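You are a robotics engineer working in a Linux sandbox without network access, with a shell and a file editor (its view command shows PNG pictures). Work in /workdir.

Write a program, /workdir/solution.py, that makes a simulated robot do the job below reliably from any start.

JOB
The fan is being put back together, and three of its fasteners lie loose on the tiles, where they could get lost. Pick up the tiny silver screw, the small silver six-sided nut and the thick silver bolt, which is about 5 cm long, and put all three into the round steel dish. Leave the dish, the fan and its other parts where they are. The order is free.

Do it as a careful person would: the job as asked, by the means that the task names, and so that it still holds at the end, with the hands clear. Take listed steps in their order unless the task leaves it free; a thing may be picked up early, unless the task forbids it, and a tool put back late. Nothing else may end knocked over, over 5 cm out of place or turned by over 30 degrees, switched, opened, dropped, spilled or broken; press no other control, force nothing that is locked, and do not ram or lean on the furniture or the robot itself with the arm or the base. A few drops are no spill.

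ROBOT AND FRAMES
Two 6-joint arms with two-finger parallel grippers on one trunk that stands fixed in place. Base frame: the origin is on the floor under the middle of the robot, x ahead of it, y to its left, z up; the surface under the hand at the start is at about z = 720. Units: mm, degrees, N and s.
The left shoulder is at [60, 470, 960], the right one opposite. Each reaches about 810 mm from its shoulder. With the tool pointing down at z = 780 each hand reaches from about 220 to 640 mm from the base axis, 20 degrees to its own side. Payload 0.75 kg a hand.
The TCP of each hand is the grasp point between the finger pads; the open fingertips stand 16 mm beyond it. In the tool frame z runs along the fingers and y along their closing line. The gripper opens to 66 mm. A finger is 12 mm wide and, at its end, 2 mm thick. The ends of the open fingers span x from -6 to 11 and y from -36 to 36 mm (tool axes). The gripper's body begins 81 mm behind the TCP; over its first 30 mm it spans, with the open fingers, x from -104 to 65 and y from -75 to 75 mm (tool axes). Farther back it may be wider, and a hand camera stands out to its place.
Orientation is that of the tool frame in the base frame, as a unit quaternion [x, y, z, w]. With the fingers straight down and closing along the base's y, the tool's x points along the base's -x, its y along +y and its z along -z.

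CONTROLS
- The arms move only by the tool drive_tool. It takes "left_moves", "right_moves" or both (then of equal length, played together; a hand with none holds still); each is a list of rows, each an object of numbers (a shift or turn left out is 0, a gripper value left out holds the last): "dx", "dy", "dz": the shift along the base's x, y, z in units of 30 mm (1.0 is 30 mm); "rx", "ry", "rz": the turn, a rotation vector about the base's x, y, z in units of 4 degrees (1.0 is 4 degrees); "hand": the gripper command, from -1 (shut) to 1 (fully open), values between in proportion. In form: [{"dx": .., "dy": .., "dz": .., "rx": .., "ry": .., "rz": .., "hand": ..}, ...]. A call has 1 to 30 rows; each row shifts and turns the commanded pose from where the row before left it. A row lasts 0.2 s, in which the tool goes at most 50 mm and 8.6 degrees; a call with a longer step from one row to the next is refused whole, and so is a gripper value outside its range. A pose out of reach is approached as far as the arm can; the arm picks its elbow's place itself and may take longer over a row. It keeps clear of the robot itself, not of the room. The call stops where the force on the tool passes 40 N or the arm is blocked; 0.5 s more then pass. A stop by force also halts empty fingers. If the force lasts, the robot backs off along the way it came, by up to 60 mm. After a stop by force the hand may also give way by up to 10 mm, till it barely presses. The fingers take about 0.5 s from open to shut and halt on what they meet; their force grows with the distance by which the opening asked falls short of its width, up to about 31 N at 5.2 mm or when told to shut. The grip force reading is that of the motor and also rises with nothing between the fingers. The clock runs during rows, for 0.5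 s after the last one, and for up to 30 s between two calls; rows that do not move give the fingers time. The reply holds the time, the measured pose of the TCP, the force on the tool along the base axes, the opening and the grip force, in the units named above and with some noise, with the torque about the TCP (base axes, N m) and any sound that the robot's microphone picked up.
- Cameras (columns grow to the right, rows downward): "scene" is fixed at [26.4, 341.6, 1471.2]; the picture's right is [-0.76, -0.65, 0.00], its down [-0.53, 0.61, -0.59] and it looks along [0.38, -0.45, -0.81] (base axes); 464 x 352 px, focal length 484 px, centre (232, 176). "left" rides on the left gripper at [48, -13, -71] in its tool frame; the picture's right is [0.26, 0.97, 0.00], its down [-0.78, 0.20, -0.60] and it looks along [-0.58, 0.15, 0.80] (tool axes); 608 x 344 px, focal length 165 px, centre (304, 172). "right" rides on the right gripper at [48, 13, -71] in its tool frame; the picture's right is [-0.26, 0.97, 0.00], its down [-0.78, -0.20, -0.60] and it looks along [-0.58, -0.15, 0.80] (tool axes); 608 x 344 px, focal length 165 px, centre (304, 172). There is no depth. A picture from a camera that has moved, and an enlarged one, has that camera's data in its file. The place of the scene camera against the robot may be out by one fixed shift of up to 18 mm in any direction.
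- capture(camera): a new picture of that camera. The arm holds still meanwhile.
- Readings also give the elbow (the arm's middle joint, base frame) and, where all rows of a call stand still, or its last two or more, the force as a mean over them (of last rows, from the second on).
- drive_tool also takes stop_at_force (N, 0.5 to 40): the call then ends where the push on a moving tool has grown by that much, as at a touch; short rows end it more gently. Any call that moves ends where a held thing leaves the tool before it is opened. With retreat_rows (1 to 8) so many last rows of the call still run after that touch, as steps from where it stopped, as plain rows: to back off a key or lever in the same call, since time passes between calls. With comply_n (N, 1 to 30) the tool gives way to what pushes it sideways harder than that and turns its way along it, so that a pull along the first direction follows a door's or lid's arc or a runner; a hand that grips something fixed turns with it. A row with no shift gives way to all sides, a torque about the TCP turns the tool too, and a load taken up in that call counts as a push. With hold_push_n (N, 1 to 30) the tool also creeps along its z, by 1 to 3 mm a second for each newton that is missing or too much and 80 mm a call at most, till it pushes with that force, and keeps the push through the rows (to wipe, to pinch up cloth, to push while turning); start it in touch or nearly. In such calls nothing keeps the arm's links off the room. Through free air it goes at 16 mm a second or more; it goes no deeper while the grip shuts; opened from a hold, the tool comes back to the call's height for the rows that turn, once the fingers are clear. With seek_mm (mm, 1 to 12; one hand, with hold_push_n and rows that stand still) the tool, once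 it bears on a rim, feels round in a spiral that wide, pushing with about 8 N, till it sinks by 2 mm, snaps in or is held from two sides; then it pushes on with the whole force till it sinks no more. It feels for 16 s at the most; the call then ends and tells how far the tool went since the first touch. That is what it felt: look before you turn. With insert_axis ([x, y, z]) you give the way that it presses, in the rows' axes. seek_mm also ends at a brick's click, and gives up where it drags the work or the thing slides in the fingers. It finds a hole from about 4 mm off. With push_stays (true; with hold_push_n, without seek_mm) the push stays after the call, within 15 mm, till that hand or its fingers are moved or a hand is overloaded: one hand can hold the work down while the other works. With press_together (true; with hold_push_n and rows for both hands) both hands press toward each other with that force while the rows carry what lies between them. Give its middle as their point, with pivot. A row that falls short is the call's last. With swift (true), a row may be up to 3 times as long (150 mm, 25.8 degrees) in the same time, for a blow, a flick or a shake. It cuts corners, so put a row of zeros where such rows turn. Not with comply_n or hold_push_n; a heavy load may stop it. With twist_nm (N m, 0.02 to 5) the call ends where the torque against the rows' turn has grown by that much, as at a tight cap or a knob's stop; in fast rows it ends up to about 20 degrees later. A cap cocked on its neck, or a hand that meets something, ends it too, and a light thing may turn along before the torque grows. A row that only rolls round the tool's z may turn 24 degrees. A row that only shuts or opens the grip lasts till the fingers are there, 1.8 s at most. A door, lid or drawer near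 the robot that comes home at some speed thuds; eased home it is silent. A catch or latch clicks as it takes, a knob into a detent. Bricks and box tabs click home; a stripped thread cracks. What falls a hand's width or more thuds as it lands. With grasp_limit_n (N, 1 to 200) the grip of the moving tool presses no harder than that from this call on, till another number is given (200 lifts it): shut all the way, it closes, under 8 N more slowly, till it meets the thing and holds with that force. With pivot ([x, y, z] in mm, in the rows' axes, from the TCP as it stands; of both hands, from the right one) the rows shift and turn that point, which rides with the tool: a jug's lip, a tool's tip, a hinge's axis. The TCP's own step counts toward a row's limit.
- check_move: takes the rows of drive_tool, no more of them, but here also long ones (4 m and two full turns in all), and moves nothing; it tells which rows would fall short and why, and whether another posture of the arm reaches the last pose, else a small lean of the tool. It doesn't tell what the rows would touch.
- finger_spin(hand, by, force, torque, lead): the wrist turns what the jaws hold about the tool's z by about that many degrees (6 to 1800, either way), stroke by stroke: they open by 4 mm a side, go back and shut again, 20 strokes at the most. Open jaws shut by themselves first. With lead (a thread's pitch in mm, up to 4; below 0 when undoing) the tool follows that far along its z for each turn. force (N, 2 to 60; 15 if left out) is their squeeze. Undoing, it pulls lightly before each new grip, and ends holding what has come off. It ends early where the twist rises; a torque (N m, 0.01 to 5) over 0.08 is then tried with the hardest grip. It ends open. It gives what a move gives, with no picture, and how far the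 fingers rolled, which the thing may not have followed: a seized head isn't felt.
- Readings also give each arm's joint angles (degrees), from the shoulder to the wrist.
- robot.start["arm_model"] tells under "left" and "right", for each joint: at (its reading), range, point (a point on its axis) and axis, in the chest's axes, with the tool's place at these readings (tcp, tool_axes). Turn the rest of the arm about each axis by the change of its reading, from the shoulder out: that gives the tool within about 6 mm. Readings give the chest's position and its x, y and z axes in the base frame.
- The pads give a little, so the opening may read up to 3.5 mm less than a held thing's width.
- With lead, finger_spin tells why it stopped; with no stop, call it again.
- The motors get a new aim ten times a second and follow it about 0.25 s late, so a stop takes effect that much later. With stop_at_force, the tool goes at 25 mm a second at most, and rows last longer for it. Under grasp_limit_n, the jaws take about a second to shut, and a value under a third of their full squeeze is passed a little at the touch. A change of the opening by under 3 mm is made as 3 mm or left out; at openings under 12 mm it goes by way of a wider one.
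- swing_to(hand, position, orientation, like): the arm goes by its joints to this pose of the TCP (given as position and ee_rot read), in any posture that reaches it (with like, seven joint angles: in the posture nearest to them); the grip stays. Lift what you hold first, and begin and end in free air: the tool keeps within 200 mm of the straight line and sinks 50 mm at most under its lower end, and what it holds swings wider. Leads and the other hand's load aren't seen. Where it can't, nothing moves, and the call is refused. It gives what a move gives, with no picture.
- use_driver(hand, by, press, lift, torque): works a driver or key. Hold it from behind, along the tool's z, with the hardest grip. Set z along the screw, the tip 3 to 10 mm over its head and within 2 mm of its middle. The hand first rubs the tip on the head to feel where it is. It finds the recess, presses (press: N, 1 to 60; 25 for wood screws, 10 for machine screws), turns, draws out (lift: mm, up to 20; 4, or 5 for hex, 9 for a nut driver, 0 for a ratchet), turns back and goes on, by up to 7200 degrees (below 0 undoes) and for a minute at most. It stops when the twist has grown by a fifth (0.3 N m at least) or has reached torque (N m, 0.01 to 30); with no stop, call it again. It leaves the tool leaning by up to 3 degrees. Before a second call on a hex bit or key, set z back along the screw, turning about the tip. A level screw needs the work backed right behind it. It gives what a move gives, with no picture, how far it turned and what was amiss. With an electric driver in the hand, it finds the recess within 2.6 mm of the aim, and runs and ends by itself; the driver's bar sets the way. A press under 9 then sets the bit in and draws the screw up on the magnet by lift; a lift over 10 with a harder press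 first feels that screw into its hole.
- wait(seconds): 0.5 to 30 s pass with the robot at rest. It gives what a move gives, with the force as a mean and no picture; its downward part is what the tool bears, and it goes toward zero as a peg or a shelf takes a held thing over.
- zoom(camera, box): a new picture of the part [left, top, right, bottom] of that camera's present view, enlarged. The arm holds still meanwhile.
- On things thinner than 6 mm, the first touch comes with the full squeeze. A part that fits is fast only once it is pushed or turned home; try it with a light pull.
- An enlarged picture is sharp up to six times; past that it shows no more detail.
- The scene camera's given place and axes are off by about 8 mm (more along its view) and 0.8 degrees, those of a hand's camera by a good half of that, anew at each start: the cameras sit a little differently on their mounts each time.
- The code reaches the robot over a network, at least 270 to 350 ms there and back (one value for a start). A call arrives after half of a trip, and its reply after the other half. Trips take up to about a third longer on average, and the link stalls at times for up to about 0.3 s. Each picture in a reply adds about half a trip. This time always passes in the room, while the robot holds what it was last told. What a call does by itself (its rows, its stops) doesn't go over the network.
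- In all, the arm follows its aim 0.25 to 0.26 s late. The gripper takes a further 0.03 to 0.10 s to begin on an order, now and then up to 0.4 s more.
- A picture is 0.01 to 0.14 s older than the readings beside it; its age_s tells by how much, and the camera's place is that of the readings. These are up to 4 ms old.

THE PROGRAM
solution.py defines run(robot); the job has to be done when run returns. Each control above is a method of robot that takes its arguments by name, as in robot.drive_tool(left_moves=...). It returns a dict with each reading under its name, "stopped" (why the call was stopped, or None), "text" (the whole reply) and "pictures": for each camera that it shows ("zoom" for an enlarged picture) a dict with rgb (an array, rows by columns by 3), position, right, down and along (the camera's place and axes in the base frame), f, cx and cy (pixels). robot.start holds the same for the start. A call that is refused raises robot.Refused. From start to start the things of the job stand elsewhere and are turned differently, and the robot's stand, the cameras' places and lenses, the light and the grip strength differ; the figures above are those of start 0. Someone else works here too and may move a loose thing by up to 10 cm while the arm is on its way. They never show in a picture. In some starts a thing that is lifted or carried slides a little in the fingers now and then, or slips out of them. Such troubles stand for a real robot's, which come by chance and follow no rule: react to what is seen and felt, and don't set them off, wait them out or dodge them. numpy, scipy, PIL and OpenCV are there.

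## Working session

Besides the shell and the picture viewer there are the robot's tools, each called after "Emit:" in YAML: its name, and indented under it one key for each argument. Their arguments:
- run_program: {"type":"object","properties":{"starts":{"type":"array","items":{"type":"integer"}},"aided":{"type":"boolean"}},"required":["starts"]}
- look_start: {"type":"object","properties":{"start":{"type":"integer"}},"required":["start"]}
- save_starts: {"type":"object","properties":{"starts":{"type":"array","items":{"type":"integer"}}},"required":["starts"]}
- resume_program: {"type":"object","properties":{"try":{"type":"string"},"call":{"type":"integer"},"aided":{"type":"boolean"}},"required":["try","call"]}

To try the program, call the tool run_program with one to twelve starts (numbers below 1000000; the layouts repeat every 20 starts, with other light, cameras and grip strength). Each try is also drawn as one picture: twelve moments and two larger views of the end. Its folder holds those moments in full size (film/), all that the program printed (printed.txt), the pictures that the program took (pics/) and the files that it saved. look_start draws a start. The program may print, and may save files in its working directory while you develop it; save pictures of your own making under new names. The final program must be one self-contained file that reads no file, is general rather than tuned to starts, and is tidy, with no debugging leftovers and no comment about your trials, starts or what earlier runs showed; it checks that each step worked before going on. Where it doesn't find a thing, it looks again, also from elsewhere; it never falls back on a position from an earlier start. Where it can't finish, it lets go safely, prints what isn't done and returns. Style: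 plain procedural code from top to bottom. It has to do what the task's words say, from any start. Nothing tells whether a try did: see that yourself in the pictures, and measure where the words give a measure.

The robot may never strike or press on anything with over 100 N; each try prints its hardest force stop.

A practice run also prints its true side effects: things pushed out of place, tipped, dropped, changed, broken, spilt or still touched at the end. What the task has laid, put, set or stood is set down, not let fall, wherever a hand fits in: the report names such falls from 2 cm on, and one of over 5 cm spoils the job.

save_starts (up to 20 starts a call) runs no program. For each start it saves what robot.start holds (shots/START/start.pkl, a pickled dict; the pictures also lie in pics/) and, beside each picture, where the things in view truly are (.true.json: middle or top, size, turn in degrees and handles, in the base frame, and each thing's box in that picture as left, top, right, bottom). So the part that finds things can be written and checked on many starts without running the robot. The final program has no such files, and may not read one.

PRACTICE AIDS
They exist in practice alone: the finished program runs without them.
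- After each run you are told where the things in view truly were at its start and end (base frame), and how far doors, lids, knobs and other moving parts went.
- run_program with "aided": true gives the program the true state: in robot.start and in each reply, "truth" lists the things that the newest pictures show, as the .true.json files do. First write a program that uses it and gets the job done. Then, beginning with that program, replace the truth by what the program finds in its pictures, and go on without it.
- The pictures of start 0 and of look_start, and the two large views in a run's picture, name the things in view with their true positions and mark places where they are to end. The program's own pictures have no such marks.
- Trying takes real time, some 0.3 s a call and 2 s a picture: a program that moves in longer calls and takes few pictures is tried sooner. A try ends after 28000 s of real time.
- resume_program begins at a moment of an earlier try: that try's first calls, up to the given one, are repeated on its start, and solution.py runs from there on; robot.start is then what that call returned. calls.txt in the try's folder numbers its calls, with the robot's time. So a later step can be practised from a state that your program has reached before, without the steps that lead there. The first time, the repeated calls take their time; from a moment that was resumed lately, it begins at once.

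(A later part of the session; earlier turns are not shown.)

View /workdir/v/m0.png

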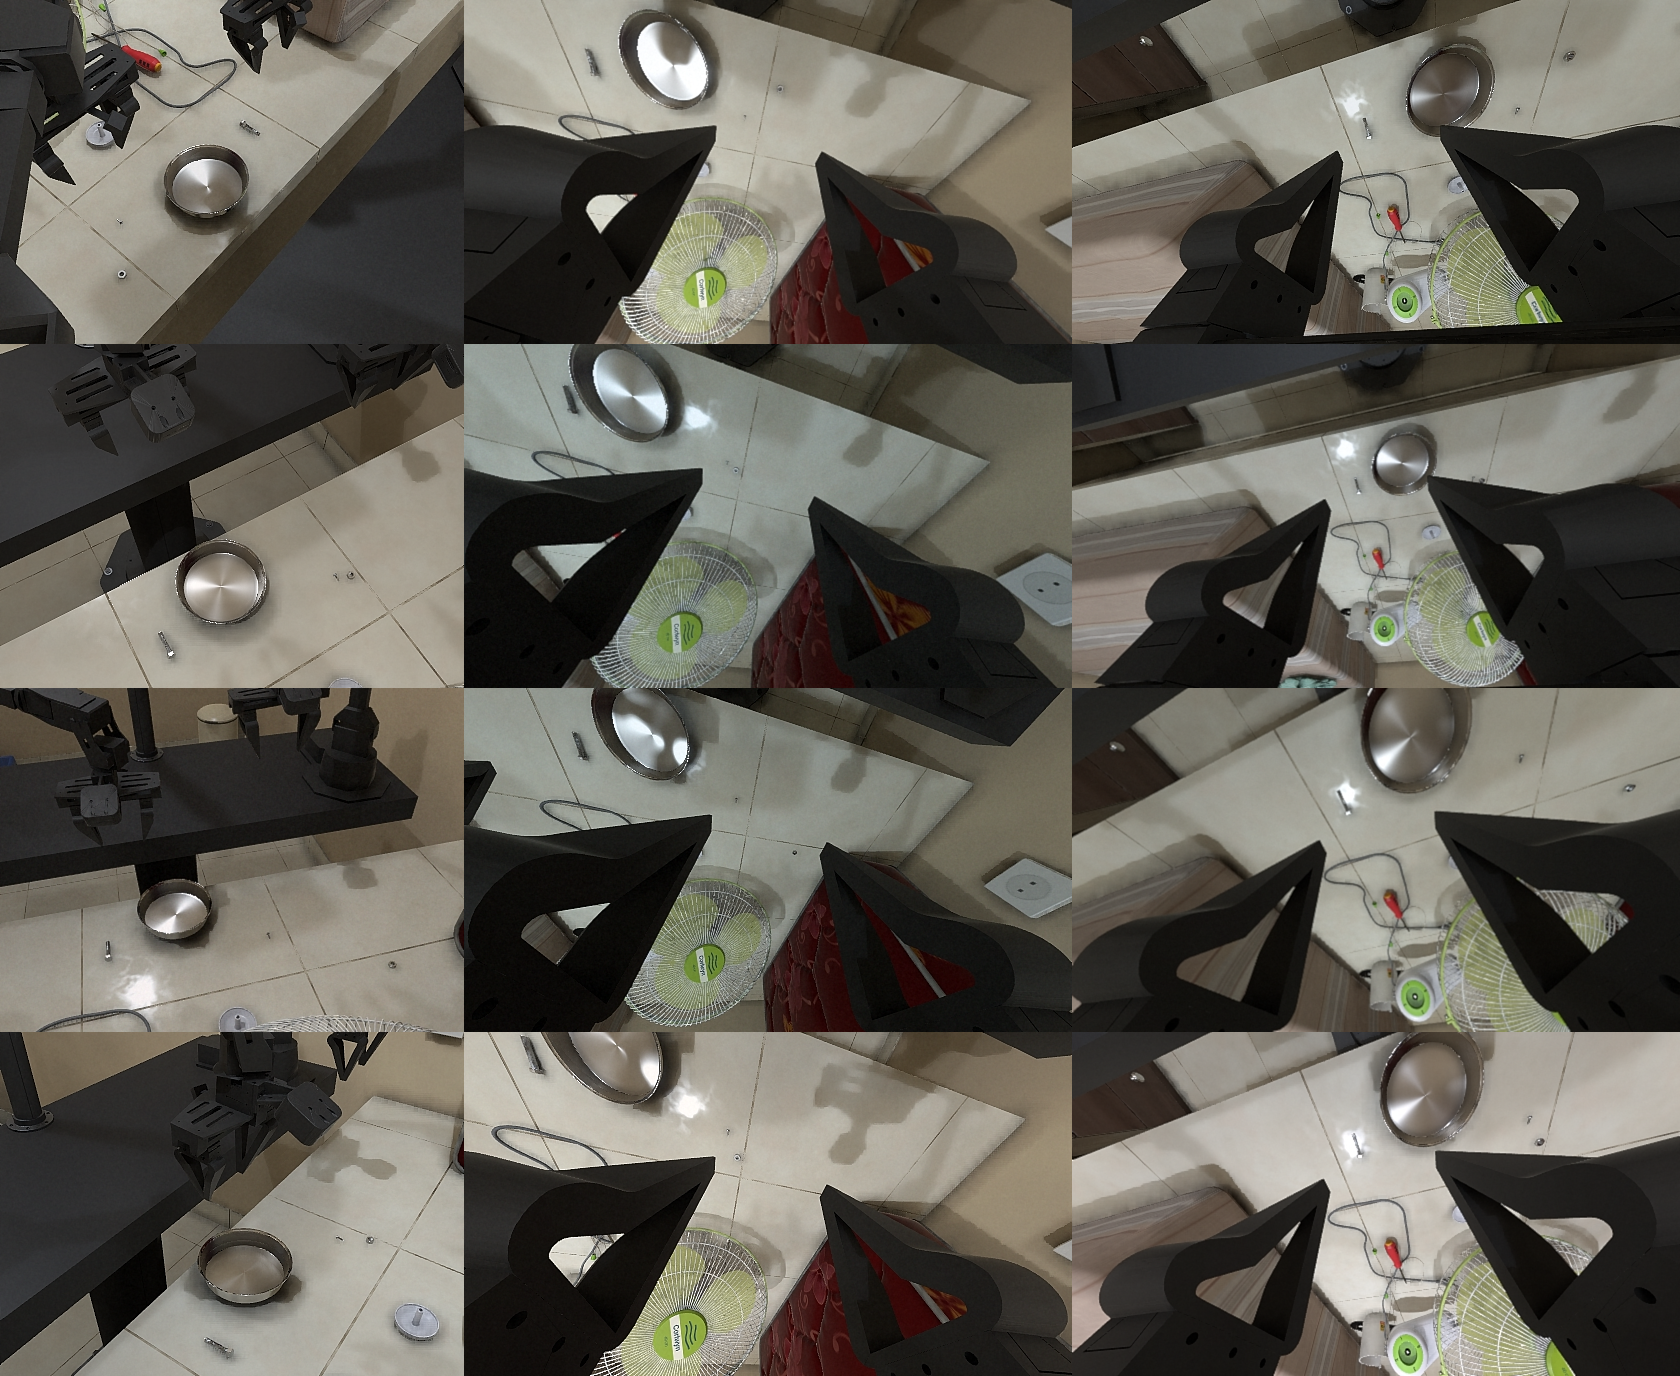

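View /workdir/v/m12.png

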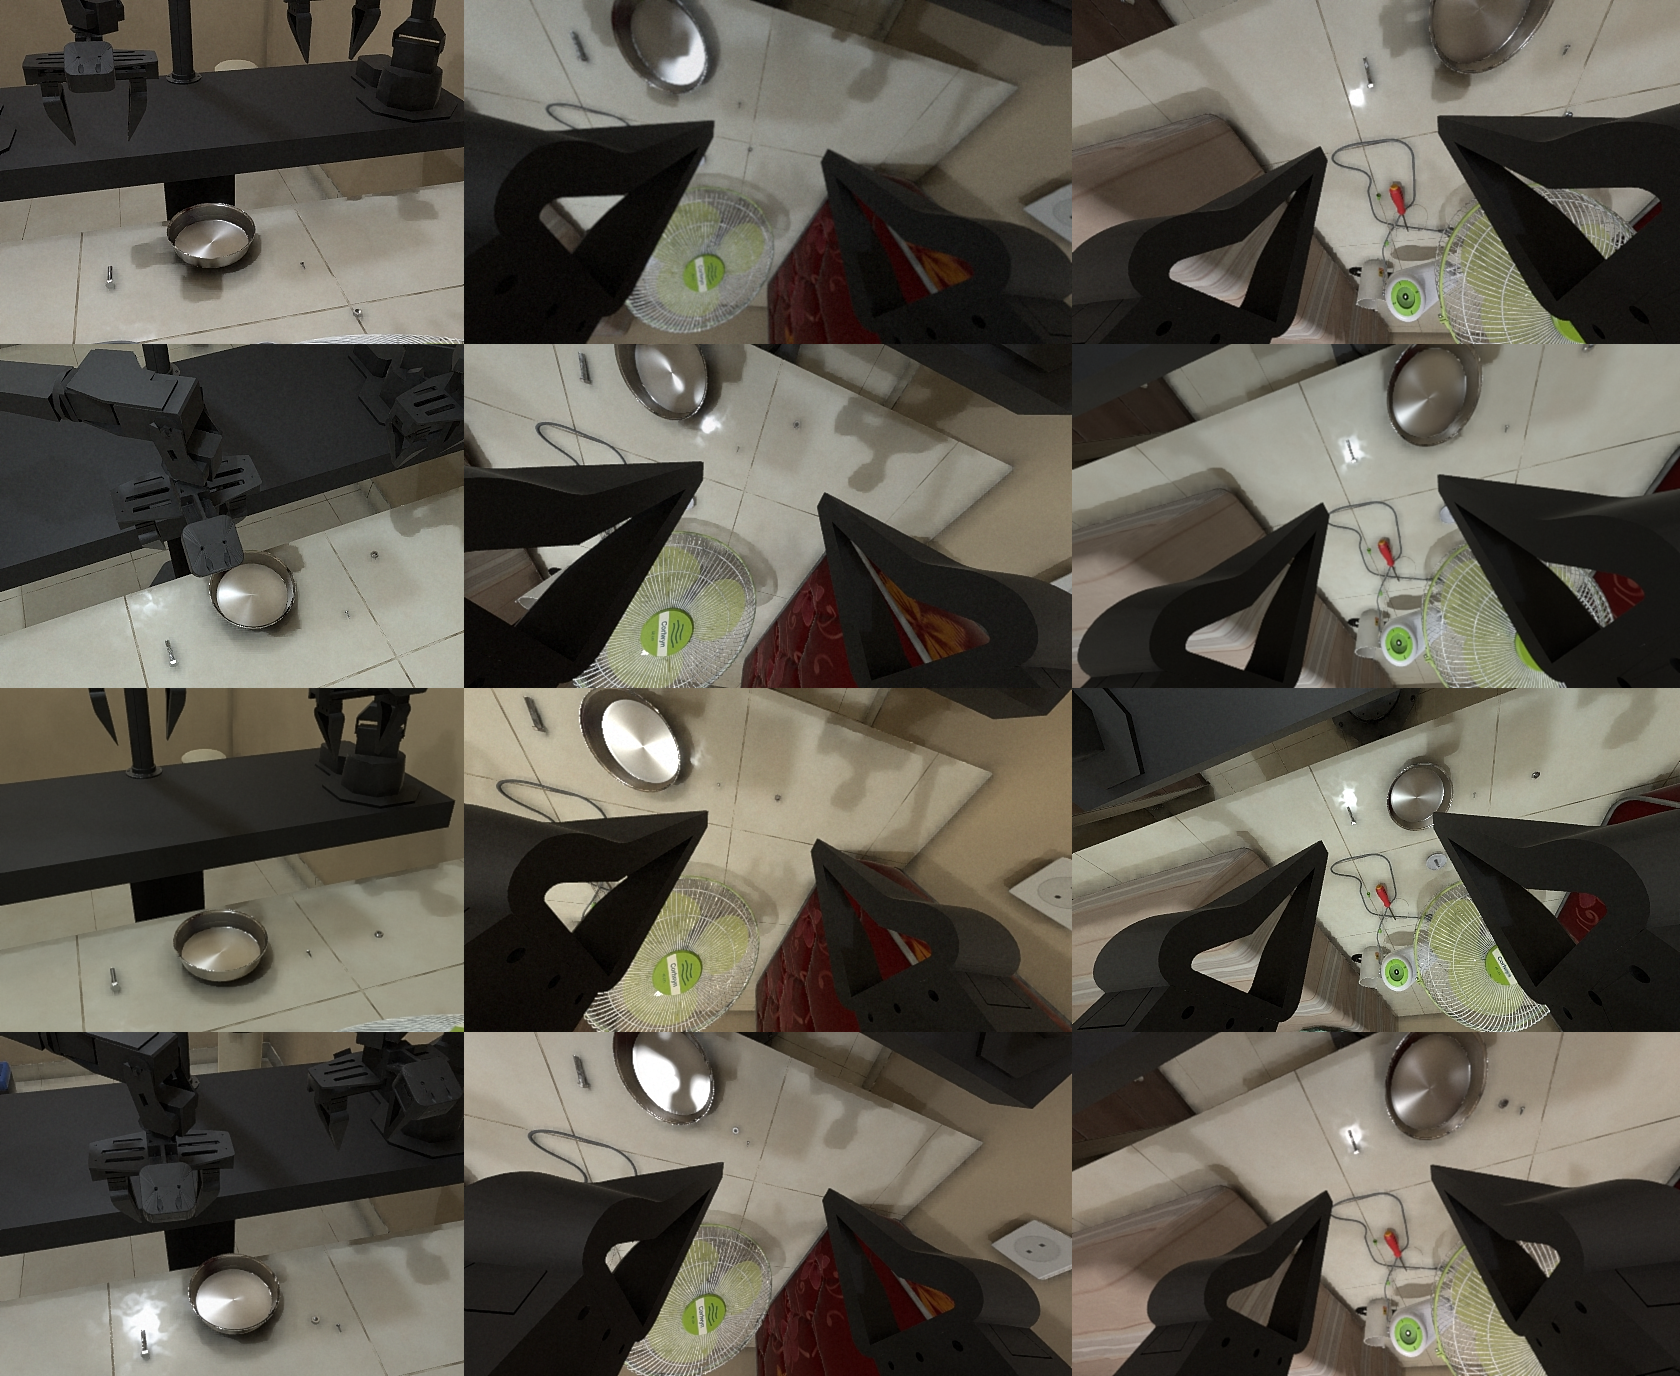

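```bash
cd /workdir; cat > v/cam.py <<'E'
import pickle, numpy as np
from scipy.spatial.transform import Rotation as R
np.set_printoptions(precision=2,suppress=True,linewidth=200)
for s in range(20):
    d=pickle.load(open(f'shots/{s}/start.pkl','rb'))
    o=[]
    for h in ('left','right'):
        p=d['pictures'][h]; Rm=R.from_quat(d[h+'_ee_rot']).as_matrix()
        o+= [Rm.T@(p['position']-d[h+'_position']), Rm.T@p['along'], Rm.T@p['right']]
    print(s,*o, d['pictures']['scene']['rgb'].shape)
E
python3 v/cam.py
```

```text
0 [ 47.64 -13.33 -70.53] [-0.58  0.16  0.8 ] [ 0.26  0.97 -0.  ] [ 49.06  12.9  -69.84] [-0.58 -0.15  0.8 ] [-0.26  0.97 -0.  ] (352, 464, 3)
1 [ 47.67 -12.77 -70.7 ] [-0.58  0.15  0.8 ] [0.25 0.97 0.  ] [ 48.6   12.39 -70.34] [-0.58 -0.15  0.8 ] [-0.26  0.97  0.  ] (352, 464, 3)
2 [ 48.22 -12.03 -70.71] [-0.58  0.15  0.8 ] [0.26 0.97 0.  ] [ 47.44  11.45 -70.06] [-0.58 -0.15  0.8 ] [-0.26  0.97  0.  ] (352, 464, 3)
3 [ 47.54 -13.27 -70.8 ] [-0.58  0.15  0.8 ] [ 0.26  0.97 -0.  ] [ 49.23  12.2  -69.83] [-0.58 -0.15  0.8 ] [-0.26  0.97 -0.  ] (352, 464, 3)
4 [ 47.31 -12.43 -70.93] [-0.58  0.15  0.8 ] [0.26 0.97 0.  ] [ 49.12  12.3  -70.23] [-0.58 -0.15  0.8 ] [-0.26  0.97  0.  ] (352, 464, 3)
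5 [ 48.66 -12.52 -70.36] [-0.58  0.15  0.8 ] [0.25 0.97 0.  ] [ 46.69  12.99 -70.05] [-0.58 -0.15  0.8 ] [-0.26  0.97  0.  ] (352, 464, 3)
6 [ 47.94 -12.23 -70.82] [-0.58  0.15  0.8 ] [0.25 0.97 0.  ] [ 48.1   11.83 -70.01] [-0.58 -0.16  0.8 ] [-0.26  0.97  0.  ] (352, 464, 3)
7 [ 48.54 -12.49 -70.74] [-0.58  0.15  0.8 ] [ 0.26  0.97 -0.  ] [ 46.82  12.6  -70.05] [-0.58 -0.15  0.8 ] [-0.26  0.97 -0.  ] (352, 464, 3)
8 [ 48.64 -12.83 -70.52] [-0.58  0.15  0.8 ] [0.26 0.97 0.  ] [ 47.62  13.8  -69.96] [-0.57 -0.15  0.8 ] [-0.26  0.97  0.  ] (352, 464, 3)
9 [ 48.48 -12.47 -70.39] [-0.58  0.15  0.8 ] [0.26 0.97 0.  ] [ 46.82  13.12 -69.81] [-0.58 -0.15  0.8 ] [-0.26  0.97 -0.  ] (352, 464, 3)
10 [ 47.81 -13.38 -70.51] [-0.58  0.15  0.8 ] [ 0.26  0.97 -0.  ] [ 49.12  13.   -69.84] [-0.58 -0.15  0.8 ] [-0.26  0.97  0.  ] (352, 464, 3)
11 [ 48.7  -12.77 -70.79] [-0.58  0.15  0.8 ] [0.26 0.97 0.  ] [ 47.59  13.33 -70.12] [-0.58 -0.15  0.8 ] [-0.26  0.97  0.  ] (352, 464, 3)
12 [ 47.84 -12.13 -70.52] [-0.58  0.15  0.8 ] [ 0.26  0.97 -0.  ] [ 47.74  11.83 -70.02] [-0.58 -0.15  0.8 ] [-0.26  0.97 -0.  ] (352, 464, 3)
13 [ 48.84 -12.57 -70.29] [-0.58  0.15  0.8 ] [ 0.26  0.97 -0.  ] [ 47.02  12.86 -70.28] [-0.58 -0.15  0.8 ] [-0.26  0.97 -0.  ] (352, 464, 3)
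14 [ 47.98 -13.23 -70.83] [-0.57  0.15  0.8 ] [0.26 0.97 0.  ] [ 48.62  13.26 -70.17] [-0.58 -0.15  0.8 ] [-0.25  0.97  0.  ] (352, 464, 3)
15 [ 48.1  -11.93 -70.61] [-0.58  0.15  0.8 ] [ 0.26  0.97 -0.  ] [ 47.06  12.2  -69.65] [-0.58 -0.15  0.8 ] [-0.26  0.97  0.  ] (352, 464, 3)
16 [ 47.87 -13.49 -70.66] [-0.58  0.15  0.8 ] [ 0.26  0.97 -0.  ] [ 48.82  13.54 -70.02] [-0.58 -0.15  0.8 ] [-0.26  0.97  0.  ] (352, 464, 3)
17 [ 48.69 -12.48 -69.78] [-0.57  0.15  0.8 ] [ 0.26  0.97 -0.  ] [ 47.9   12.15 -70.36] [-0.57 -0.15  0.8 ] [-0.26  0.97  0.  ] (352, 464, 3)
18 [ 48.88 -12.83 -70.52] [-0.58  0.15  0.8 ] [ 0.26  0.97 -0.  ] [ 47.6   13.9  -69.77] [-0.58 -0.15  0.8 ] [-0.26  0.97 -0.  ] (352, 464, 3)
19 [ 47.97 -13.06 -70.74] [-0.58  0.15  0.8 ] [ 0.25  0.97 -0.  ] [ 48.7   13.39 -70.35] [-0.58 -0.15  0.8 ] [-0.26  0.97  0.  ] (352, 464, 3)
```

View /workdir/v/m4.png

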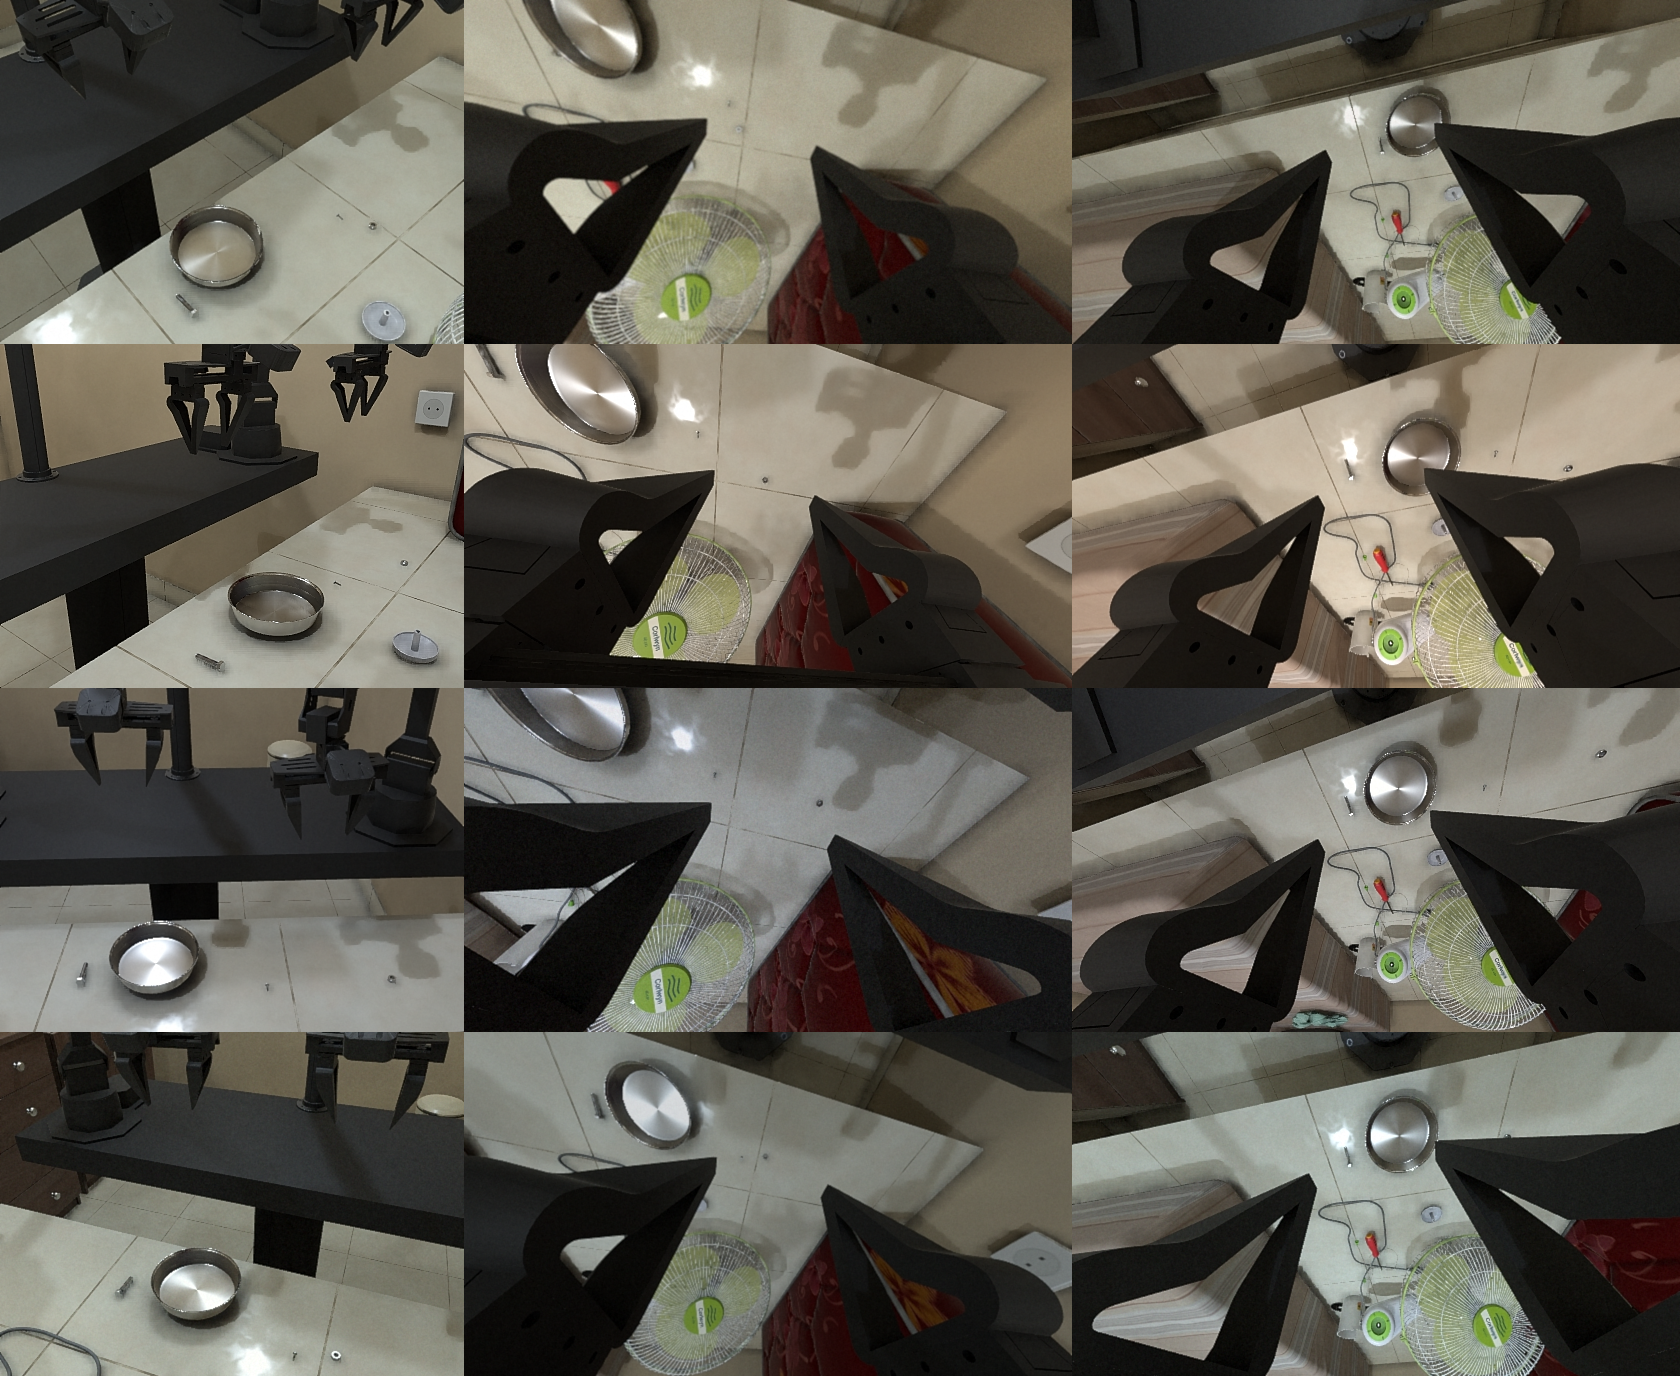

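Emit:
look_start:
  start: 12

```text
time: 0.0
left_position: [314.5, 163.5, 1050.9]
left_ee_rot: [0.001, 1.0, 0.004, -0.004]
left_ft_force: [0.6, -0.1, -0.2]
left_ft_torque: [-0.06, -0.05, -0.02]
left_finger_gap: 65.9
left_grip_force: 0.2
left_joint angles: [50.3, 8.0, 0.0, 81.7, 0.0, 91.1, 50.1]
left_elbow: [124.1, 393.0, 1249.0]
right_position: [380.0, -173.6, 988.7]
right_ee_rot: [-0.001, 1.0, -0.004, -0.004]
right_ft_force: [-0.5, 0.4, 0.1]
right_ft_torque: [-0.06, 0.02, -0.04]
right_finger_gap: 65.9
right_grip_force: 0.1
right_joint angles: [42.8, 16.4, 0.0, 81.8, 0.1, 82.5, 42.6]
right_elbow: [164.0, -374.1, 1231.0]
chest position: [-0.2, -0.1, 960.1]
chest axes: [[1.0, -0.0002, 0.0], [0.0002, 1.0, 0.0], [0.0, 0.0, 1.0]]
pictures: runs/002_start12/pics/000_scene.png, runs/002_start12/pics/000_right.png, runs/002_start12/pics/000_left.png
```

```bash
cd /workdir; cat > solution.py <<'E'
import numpy as np, pickle, time, os
from scipy.spatial.transform import Rotation as Rot
LOG=[]
def proj(p,P):
    d=np.asarray(P,float)-p['position']; z=d@p['along']
    return np.array([p['cx']+p['f']*(d@p['right'])/z,p['cy']+p['f']*(d@p['down'])/z])
def run(robot):
    np.set_printoptions(precision=1,suppress=True)
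    st=robot.start
    print(os.getcwd(), [k for k in dir(robot) if not k.startswith('_')])
    print(st['truth'])
    def rec(tag,r):
        LOG.append((tag,r)); 
        print(tag,r.get('time'),r.get('left_position'),r.get('left_ee_rot'),r.get('left_ft_force'),r.get('left_finger_gap'),r.get('left_grip_force'),r.get('stopped'),{k:(v['rgb'].shape,v['f'],v['cx'],v['cy']) for k,v in r.get('pictures',{}).items()})
        return r
    rec('start',st)
    sc=st['pictures']['scene']
    for P in ([376,225,723],[413,-150,725],[455,165,722]):
        u,v=proj(sc,P)
        r=rec('zs',robot.zoom(camera='scene',box=[int(u-39),int(v-29),int(u+39),int(v+29)]))
    print(r['text']); print(r.keys())
    r=rec('zl',robot.zoom(camera='left',box=[200,50,400,163]))
    r=rec('zl',robot.zoom(camera='left',box=[250,60,350,160]))
    r=rec('zl',robot.zoom(camera='left',box=[260,100,300,140]))
    r=rec('zl',robot.zoom(camera='left',box=[0,0,608,344]))
    p=np.array(st['left_position'])
    for T in ([376,225,880],[376,225,800],[376,225,770]):
        d=(np.array(T)-p)/30; p=np.array(T); n=int(np.ceil(np.abs(d).max()))+1
        r=rec('mv',robot.drive_tool(left_moves=[dict(dx=d[0]/n,dy=d[1]/n,dz=d[2]/n)]*n))
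        print(r['text'])
        r=rec('w',robot.wait(seconds=0.5))
        r=rec('c',robot.capture(camera='left'))
        r=rec('zl',robot.zoom(camera='left',box=[204,80,404,193]))
    for h in (0,-0.5,-1):
        r=rec('g',robot.drive_tool(left_moves=[dict(hand=h)]))
        r=rec('zl',robot.zoom(camera='left',box=[204,80,404,193]))
    sc=robot.capture(camera='scene')['pictures']['scene']
    u,v=proj(sc,[376,225,760])
    r=rec('zs',robot.zoom(camera='scene',box=[int(u-58),int(v-44),int(u+58),int(v+44)]))
    pickle.dump(LOG,open('log.pkl','wb'))
E
```

```text
(no output)
```

Emit:
run_program:
  starts: [0]
  aided: true

```text
start 0: the program ran to its end; ended at 23 s after 27 calls; force stops 0; side effects: none; picture: runs/003_start0/film.png
truly, at the start (base frame, mm): steel parts dish middle [381.0, 12.0, 741.0], turned -136.0 degrees; pivot nut middle [376.0, 225.0, 723.0], turned -20.0 degrees; pivot bolt middle [413.0, -150.0, 725.0], turned -90.0 degrees; speed knob middle [626.0, 50.0, 737.0], turned -50.0 degrees
truly, at the end (base frame, mm): plate screw middle [455.0, 160.0, 722.0], turned -90.0 degrees; steel parts dish middle [381.0, 12.0, 741.0], turned -136.0 degrees; pivot nut middle [376.0, 225.0, 723.0], turned -20.0 degrees; pivot bolt middle [413.0, -150.0, 725.0], turned -90.0 degrees; speed knob middle [626.0, 50.0, 737.0], turned -50.0 degrees

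left_joint angles: [37.8, 24.5, 0.0, 107.9, 0.0, 47.6, 37.7]
left_elbow: [200.9, 361.0, 1208.0]
right_position: [340.7, -95.4, 995.0]
right_ee_rot: [0.0, 1.0, -0.004, -0.004]
right_ft_force: [2.6, 3.3, 1.2]
right_ft_torque: [-0.23, 0.0, 0.03]
right_finger_gap: 66.0
right_grip_force: 0.0
right_joint angles: [53.1, 22.8, 0.0, 70.8, 0.1, 87.1, 53.1]
right_elbow: [162.9, -333.1, 1214.1]
left joints allow a turn about the tool's z of: [210.0, -130.0]
chest position: [0.1, 0.1, 959.9]
chest axes: [[1.0, 0.0, 0.0], [0.0, 1.0, 0.0], [0.0, 0.0, 1.0]]
w 11.1 [375.9, 224.7, 805.4] [0.001, 1.0, 0.0, 0.0] [2.4, -2.5, 6.7] 66.0 0.0 None {}
c None None None None None None None {'left': ((344, 608, 3), 164.7, 304.0, 172.0)}
zl None None None None None None None {'zoom': ((344, 608, 3), 500.8, 304.0, 279.9)}
mv 13.4 [375.6, 225.3, 776.5] [0.001, 1.0, 0.0, 0.0] [4.4, -4.8, 5.4] 66.0 0.1 None {}
time: 13.4
left_position: [375.6, 225.3, 776.5]
left_ee_rot: [0.001, 1.0, 0.0, 0.0]
left_ft_force: [4.4, -4.8, 5.4]
left_ft_torque: [0.26, 0.27, -0.04]
left_finger_gap: 66.0
left_grip_force: 0.1
left_joint angles: [37.8, 28.3, 0.0, 108.7, 0.0, 42.9, 37.6]
left_elbow: [213.8, 350.9, 1196.1]
right_position: [340.7, -95.5, 994.9]
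right_ee_rot: [0.0, 1.0, -0.004, -0.004]
right_ft_force: [1.7, 2.2, 1.6]
right_ft_torque: [-0.16, 0.05, -0.01]
right_finger_gap: 66.0
right_grip_force: 0.1
right_joint angles: [53.1, 22.8, 0.0, 70.8, 0.1, 87.0, 53.1]
right_elbow: [162.9, -333.1, 1214.1]
left joints allow a turn about the tool's z of: [210.0, -130.0]
chest position: [0.1, 0.1, 959.9]
chest axes: [[1.0, 0.0, 0.0], [0.0, 1.0, 0.0], [0.0, 0.0, 1.0]]
w 14.8 [375.2, 225.9, 775.5] [0.001, 1.0, 0.0, 0.0] [3.1, -3.1, 5.8] 66.0 0.1 None {}
c None None None None None None None {'left': ((344, 608, 3), 164.7, 304.0, 172.0)}
zl None None None None None None None {'zoom': ((344, 608, 3), 500.8, 304.0, 279.9)}
g 17.1 [375.1, 225.7, 775.0] [0.001, 1.0, -0.001, 0.001] [2.7, -3.6, 5.0] 33.0 0.0 None {}
zl None None None None None None None {'zoom': ((344, 608, 3), 500.8, 304.0, 279.9)}
g 18.9 [375.3, 225.5, 774.6] [0.0, 1.0, -0.002, 0.002] [3.9, -2.2, 4.5] 16.1 0.1 None {}
zl None None None None None None None {'zoom': ((344, 608, 3), 500.8, 304.0, 279.9)}
g 20.7 [374.5, 226.1, 774.4] [0.0, 1.0, 0.0, -0.001] [-4.4, 2.7, 3.9] 0.0 24.0 None {}
zl None None None None None None None {'zoom': ((344, 608, 3), 500.8, 304.0, 279.9)}
zs None None None None None None None {'zoom': ((352, 464, 3), 1934.2, 716.0, -236.0)}
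```

```bash
cd /workdir; ls runs/003_start0 runs/003_start0/*/; head -c 3500 runs/003_start0/printed.txt; cat runs/003_start0/calls.txt | cut -c1-150 | head -12
```

```text
runs/003_start0:
calls.txt
film
film.png
log.pkl
pics
printed.txt
solution.py

runs/003_start0/film/:
00_0s.png
01_0s.png
02_6s.png
03_6s.png
04_11s.png
05_11s.png
06_17s.png
07_17s.png
08_22s.png
09_22s.png
10_23s.png
11_23s.png

runs/003_start0/pics/:
000_left.json
000_left.png
000_right.json
000_right.png
000_scene.json
000_scene.png
001_zoom.json
001_zoom.png
002_zoom.json
002_zoom.png
003_zoom.json
003_zoom.png
004_zoom.json
004_zoom.png
005_zoom.json
005_zoom.png
006_zoom.json
006_zoom.png
007_zoom.json
007_zoom.png
011_left.json
011_left.png
012_zoom.json
012_zoom.png
016_left.json
016_left.png
017_zoom.json
017_zoom.png
020_left.json
020_left.png
021_zoom.json
021_zoom.png
024_zoom.json
024_zoom.png
026_zoom.json
026_zoom.png
028_zoom.json
028_zoom.png
029_scene.json
029_scene.png
030_zoom.json
030_zoom.png
/workdir/runs/003_start0 ['Refused', 'start']
[{'name': 'steel parts dish', 'centre': [381.0, 12.0, 741.0], 'size': [150.0, 146.0, 42.0], 'yaw': -136.0, 'tilt': 0, 'foot_top_z': [720.0, 762.0]}, {'name': 'pivot nut', 'centre': [376.0, 225.0, 723.0], 'size': [15.0, 13.0, 6.0], 'yaw': -20.0, 'tilt': 0, 'foot_top_z': [720.0, 726.0]}, {'name': 'pivot bolt', 'centre': [413.0, -150.0, 725.0], 'size': [15.0, 13.0, 46.0], 'yaw': -90.0, 'tilt': 94, 'foot_top_z': [717.0, 733.0]}, {'name': 'speed knob', 'centre': [626.0, 50.0, 737.0], 'size': [62.0, 62.0, 35.0], 'yaw': -50.0, 'tilt': 180, 'foot_top_z': [720.0, 755.0], 'handles': [[626.0, 50.0, 727.0]]}]
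start 0.0 [363.9, 206.6, 1030.0] [0.001, 1.0, 0.004, -0.004] [1.0, -0.3, -0.4] 66.0 0.0 None {'scene': ((352, 464, 3), 483.6, 232.0, 176.0), 'right': ((344, 608, 3), 164.7, 304.0, 172.0), 'left': ((344, 608, 3), 164.7, 304.0, 172.0)}
zs None None None None None None None {'zoom': ((352, 464, 3), 2876.5, 928.0, -496.2)}
zs None None None None None None None {'zoom': ((352, 464, 3), 2876.5, 160.6, 372.3)}
zs None None None None None None None {'zoom': ((352, 464, 3), 2876.5, 951.8, -186.9)}
5.95 times; it has an f, cx and cy of its own
dict_keys(['stopped', 'text', '5.95 times; it has an f, cx and cy of its own', 'truth', 'pictures'])
zl None None None None None None None {'zoom': ((344, 608, 3), 500.8, 316.2, 371.1)}
zl None None None None None None None {'zoom': ((344, 608, 3), 566.7, 317.8, 385.3)}
zl None None None None None None None {'zoom': ((344, 608, 3), 1416.8, 510.4, 619.2)}
zl None None None None None None None {'zoom': ((344, 608, 3), 164.7, 304.0, 172.0)}
mv 5.7 [374.5, 225.6, 888.6] [0.001, 1.0, 0.0, 0.001] [2.9, -2.6, 6.5] 66.0 0.1 None {}
time: 5.7
left_position: [374.5, 225.6, 888.6]
left_ee_rot: [0.001, 1.0, 0.0, 0.001]
left_ft_force: [2.9, -2.6, 6.5]
left_ft_torque: [0.26, 0.23, -0.02]
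left_finger_gap: 66.0
left_grip_force: 0.1
left_joint angles: [37.9, 15.2, 0.0, 103.9, 0.0, 61.0, 37.7]
left_elbow: [167.0, 386.7, 1234.0]
right_position: [340.8, -95.4, 995.0]
right_ee_rot: [0.0, 1.0, -0.004, -0.004]
right_ft_force: [2.7, 4.2, 2.5]
right_ft_torque: [-0.28, 0.09, -0.01]
right_finger_gap: 66.0
right_grip_force: 0.1
right_joint angles: [53.1, 22.8, 0.0, 70.8, 0.1, 87.1, 53.1]
right_elbow: [163.0, -332.8, 1213.2]
left joints allow a turn about the tool's z of: [210.0, -130.0]
chest position: [0.1, 0.1, 959.9]
chest axes: [[1.0, 0.0, 0.0], [0.0, 1.0, 0.0], [0.0, 0.0, 1.0]]
w 7.0 [374.1, 225.7, 887.4] [0.001, 1.0, 0.0, 0.0] [1.3, -2.7, 6.8] 66.0 0.1 None {}
c None None None None None None None {'left': ((344, 608, 3), 164.7, 304.0, 172.0)}
zl None None None None None None None {'zoom': ((344, 608, 3), 500.8, 304.0, 279.9)}
mv 9.8 [376.2, 224.7, 806.6] [0.001, 1.0, 0.0, 0.0] [3.9, -2.7, 6.1] 66.0 0.1 None {}
time: 9.8
left_position: [376.2, 224.7, 806.6]
left_ee_rot: [0.001, 1.0, 0.0, 0.0]
left_ft_force: [3.9, -2.7, 6.1]
left_ft_torque: [0.28, 0.28, -0.04]
left_finger_gap: 66.0
left_grip_force: 0.1
left_joint angles: [37.8, 24.5, 0.0, 107.9, 0.0, 47.6, 37.7]
left_elbow: [200.9, 361.0, 1208.0]
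right_position: [340.7, -95.4, 995.0]
right_ee_rot: [0.0, 1.0, -0.004, -0.004]
right_ft_force: [2.6, 3.3, 1.2]
right_ft_torque: [-0.23, 0.0, 0.03]
right_finger_gap: 66.0
right_grip_force: 0.0
right_joint angles: [53.1, 22.8, 0.0, 70.8, 0.1, 87.1, 53.1]
right_elbow: [162.9, -333.1, 1214.1]
left joints allow a turn about the tool's z of: [210.0, -130.0]
chest position: [0.1, 0.1, 959.9]
chest axes: [[11 0.2 s zoom
2 0.8 s zoom
3 1.3 s zoom
4 1.8 s zoom
5 2.4 s zoom
6 2.9 s zoom
7 3.4 s zoom
8 5.7 s drive_tool
9 7.0 s wait
10 7.4 s capture
11 8.0 s zoom
12 9.8 s drive_tool
```

```bash
cd /workdir; cat > v/tile.py <<'E'
import sys, cv2, numpy as np
out=sys.argv[1]; cols=int(sys.argv[2]); sc=float(sys.argv[3]); fs=sys.argv[4:]
ims=[cv2.imread(f) for f in fs]
H=max(i.shape[0] for i in ims); W=max(i.shape[1] for i in ims)
rows=(len(ims)+cols-1)//cols
M=np.zeros((rows*H,cols*W,3),np.uint8)
for k,i in enumerate(ims):
    cv2.putText(i,fs[k].split('/')[-1][:-4],(3,14),0,0.5,(0,255,255),1)
    M[k//cols*H:k//cols*H+i.shape[0],k%cols*W:k%cols*W+i.shape[1]]=i
if sc!=1: M=cv2.resize(M,None,fx=sc,fy=sc,interpolation=cv2.INTER_AREA)
cv2.imwrite(out,M)
E
cd runs/003_start0/pics; python3 ../../../v/tile.py /workdir/v/a.png 3 1 001_zoom.png 002_zoom.png 003_zoom.png 004_zoom.png 006_zoom.png 030_zoom.png 011_left.png 016_left.png 020_left.png 012_zoom.png 017_zoom.png 021_zoom.png 024_zoom.png 026_zoom.png 028_zoom.png
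```

```text
(no output)
```

View /workdir/v/a.png

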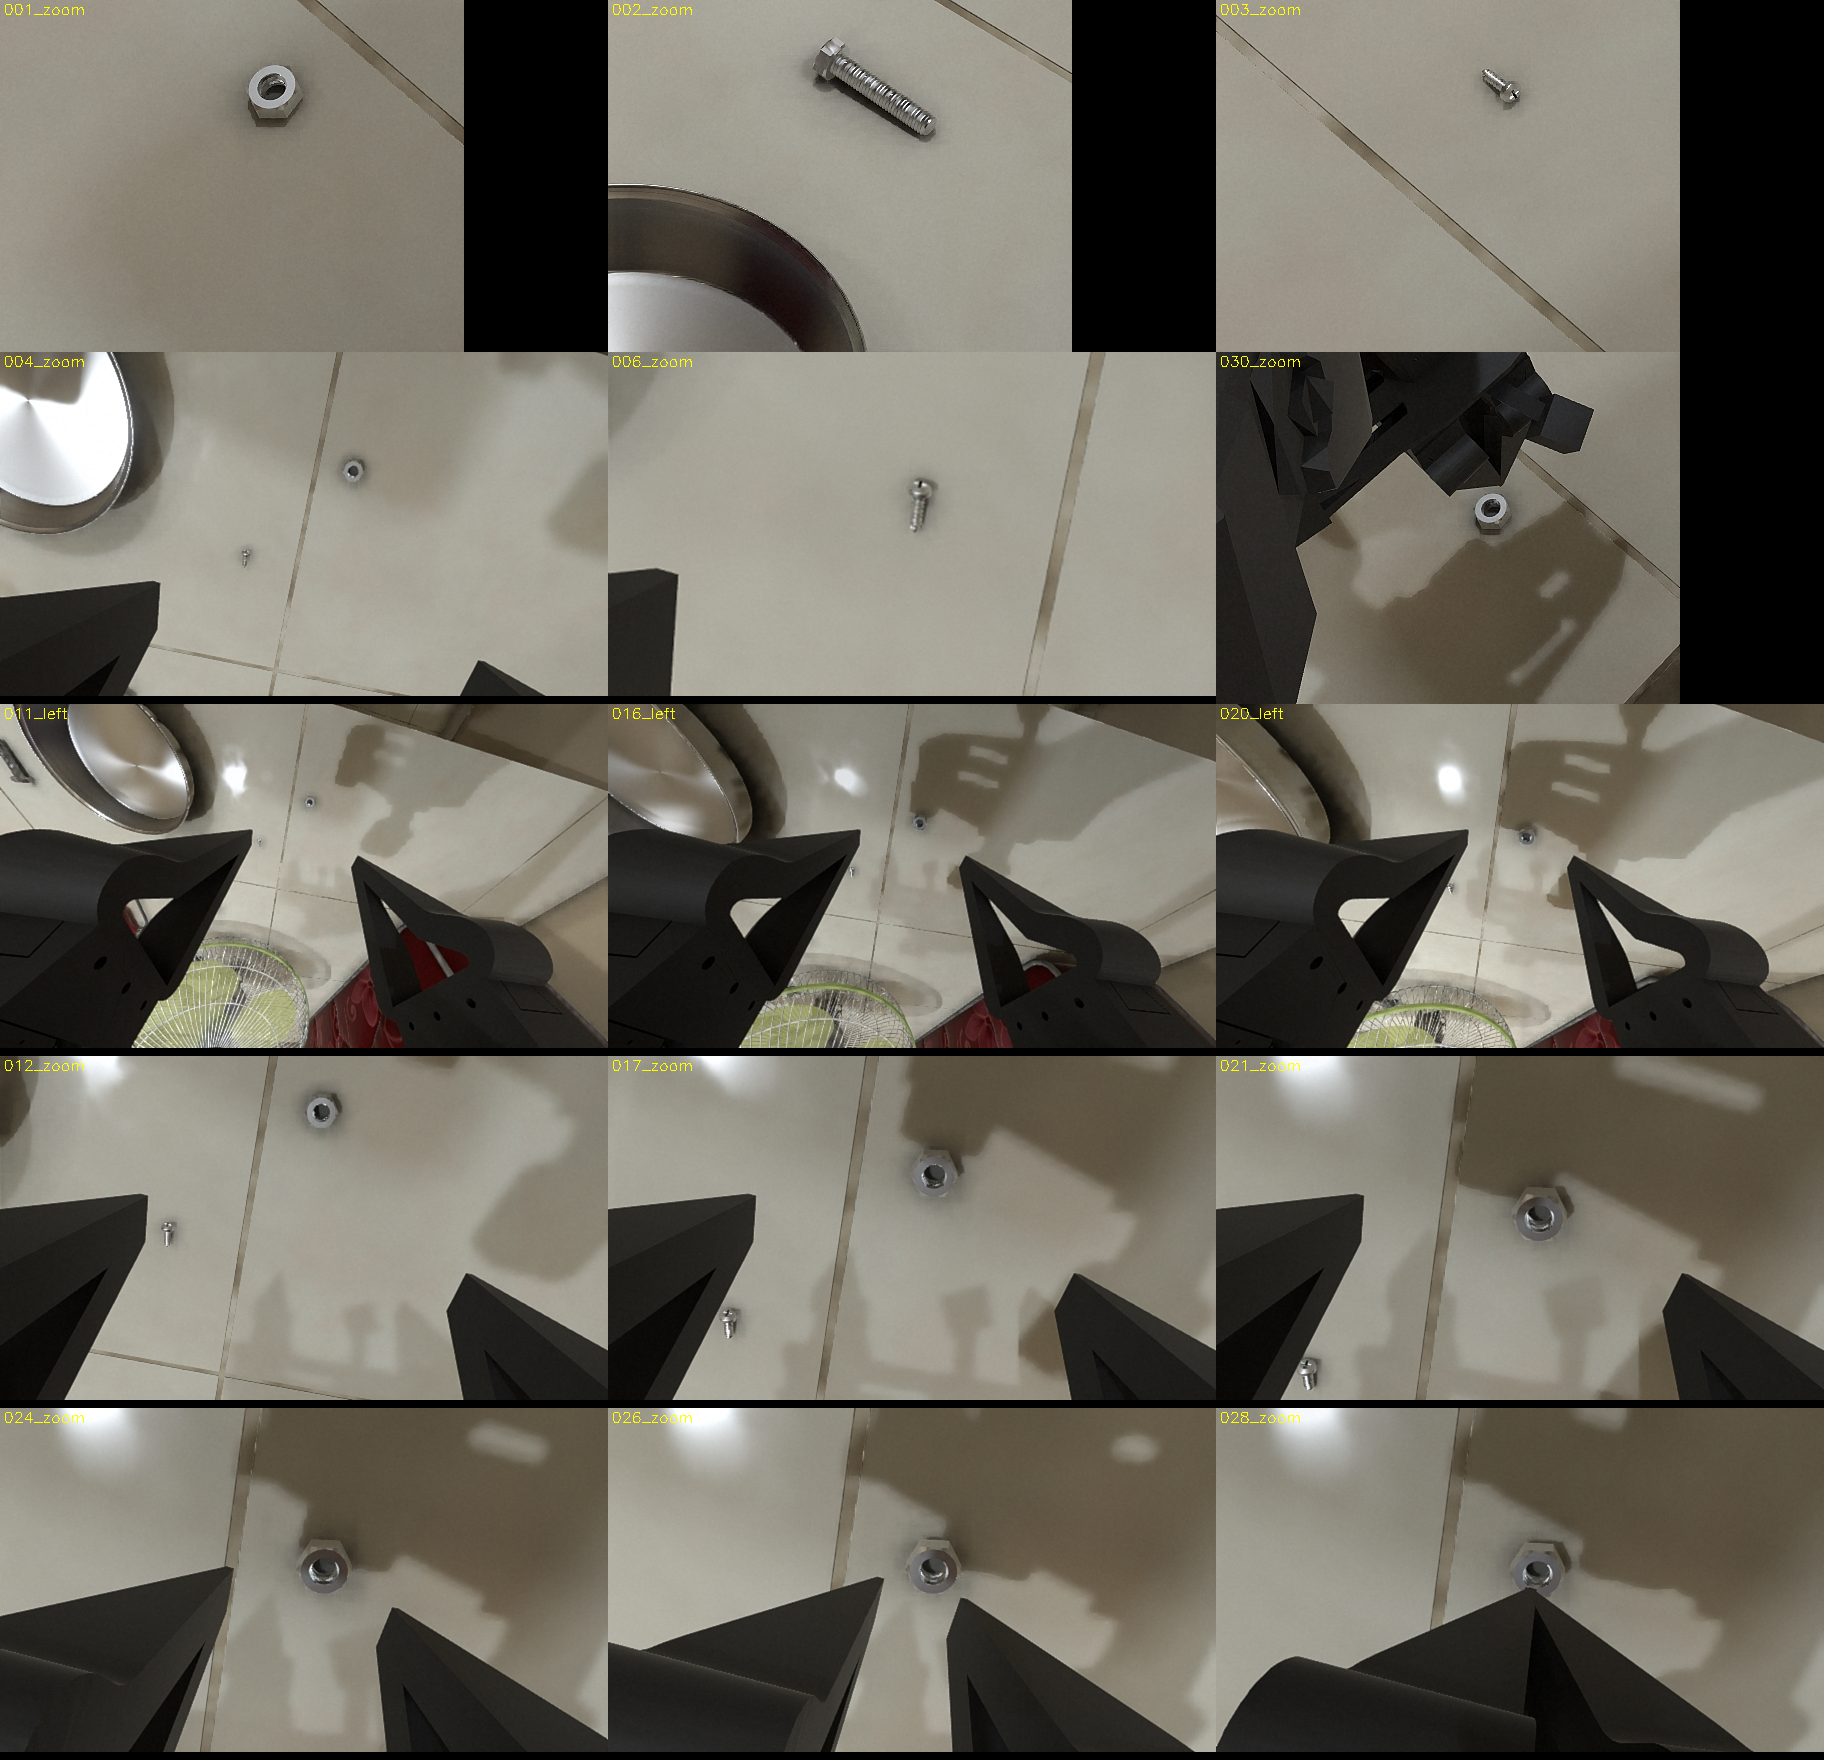

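```bash
cd /workdir; cat > solution.py <<'E'
import numpy as np, pickle, time, os
from scipy.spatial.transform import Rotation as Rot
LOG=[]
def proj(p,P):
    d=np.asarray(P,float)-p['position']; z=d@p['along']
    return np.array([p['cx']+p['f']*(d@p['right'])/z,p['cy']+p['f']*(d@p['down'])/z])
def run(robot):
    np.set_printoptions(precision=1,suppress=True)
    st=robot.start
    cmd=np.array(st['left_position'])
    def rec(tag,r):
        LOG.append((tag,r)); 
        if 'time' in r: print(tag,r.get('time'),cmd,r.get('left_position'),r.get('left_ee_rot'),r.get('left_ft_force'),r.get('left_finger_gap'),r.get('left_grip_force'),r.get('stopped'))
        return r
    def mv(d,tag='mv',still=0,**k):
        nonlocal cmd
        d=np.array(d,float); cmd=cmd+d; d=d/30; n=int(np.ceil(np.abs(d).max()))
        return rec(tag,robot.drive_tool(left_moves=[dict(dx=d[0]/n,dy=d[1]/n,dz=d[2]/n)]*n+[{}]*still,**k))
    def zoom(): return rec('z',robot.zoom(camera='left',box=[229,90,379,175]))
    rec('start',st)
    mv(np.array([455,160,770])-cmd)
    rec('g',robot.drive_tool(left_moves=[dict(hand=-0.2)]))
    for i in range(4): rec('w',robot.wait(seconds=1.0))
    zoom()
    for ax in (0,1):
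        for s in (1,1,1,1,-1,-1,-1,-1):
            d=np.zeros(3); d[ax]=2*s
            mv(d); zoom()
    for i in range(22):
        r=mv([0,0,-3],'down')
        if i%3==0: zoom()
        if abs(r['left_ft_force'][2])>30 or r['stopped']: break
    zoom()
    rec('g',robot.drive_tool(left_moves=[dict(hand=-1)]))
    zoom()
    for i in range(12):
        r=mv([0,0,3],'up')
    zoom()
    mv([0,0,30]); zoom()
    pickle.dump(LOG,open('log.pkl','wb'))
E
```

```text
(no output)
```

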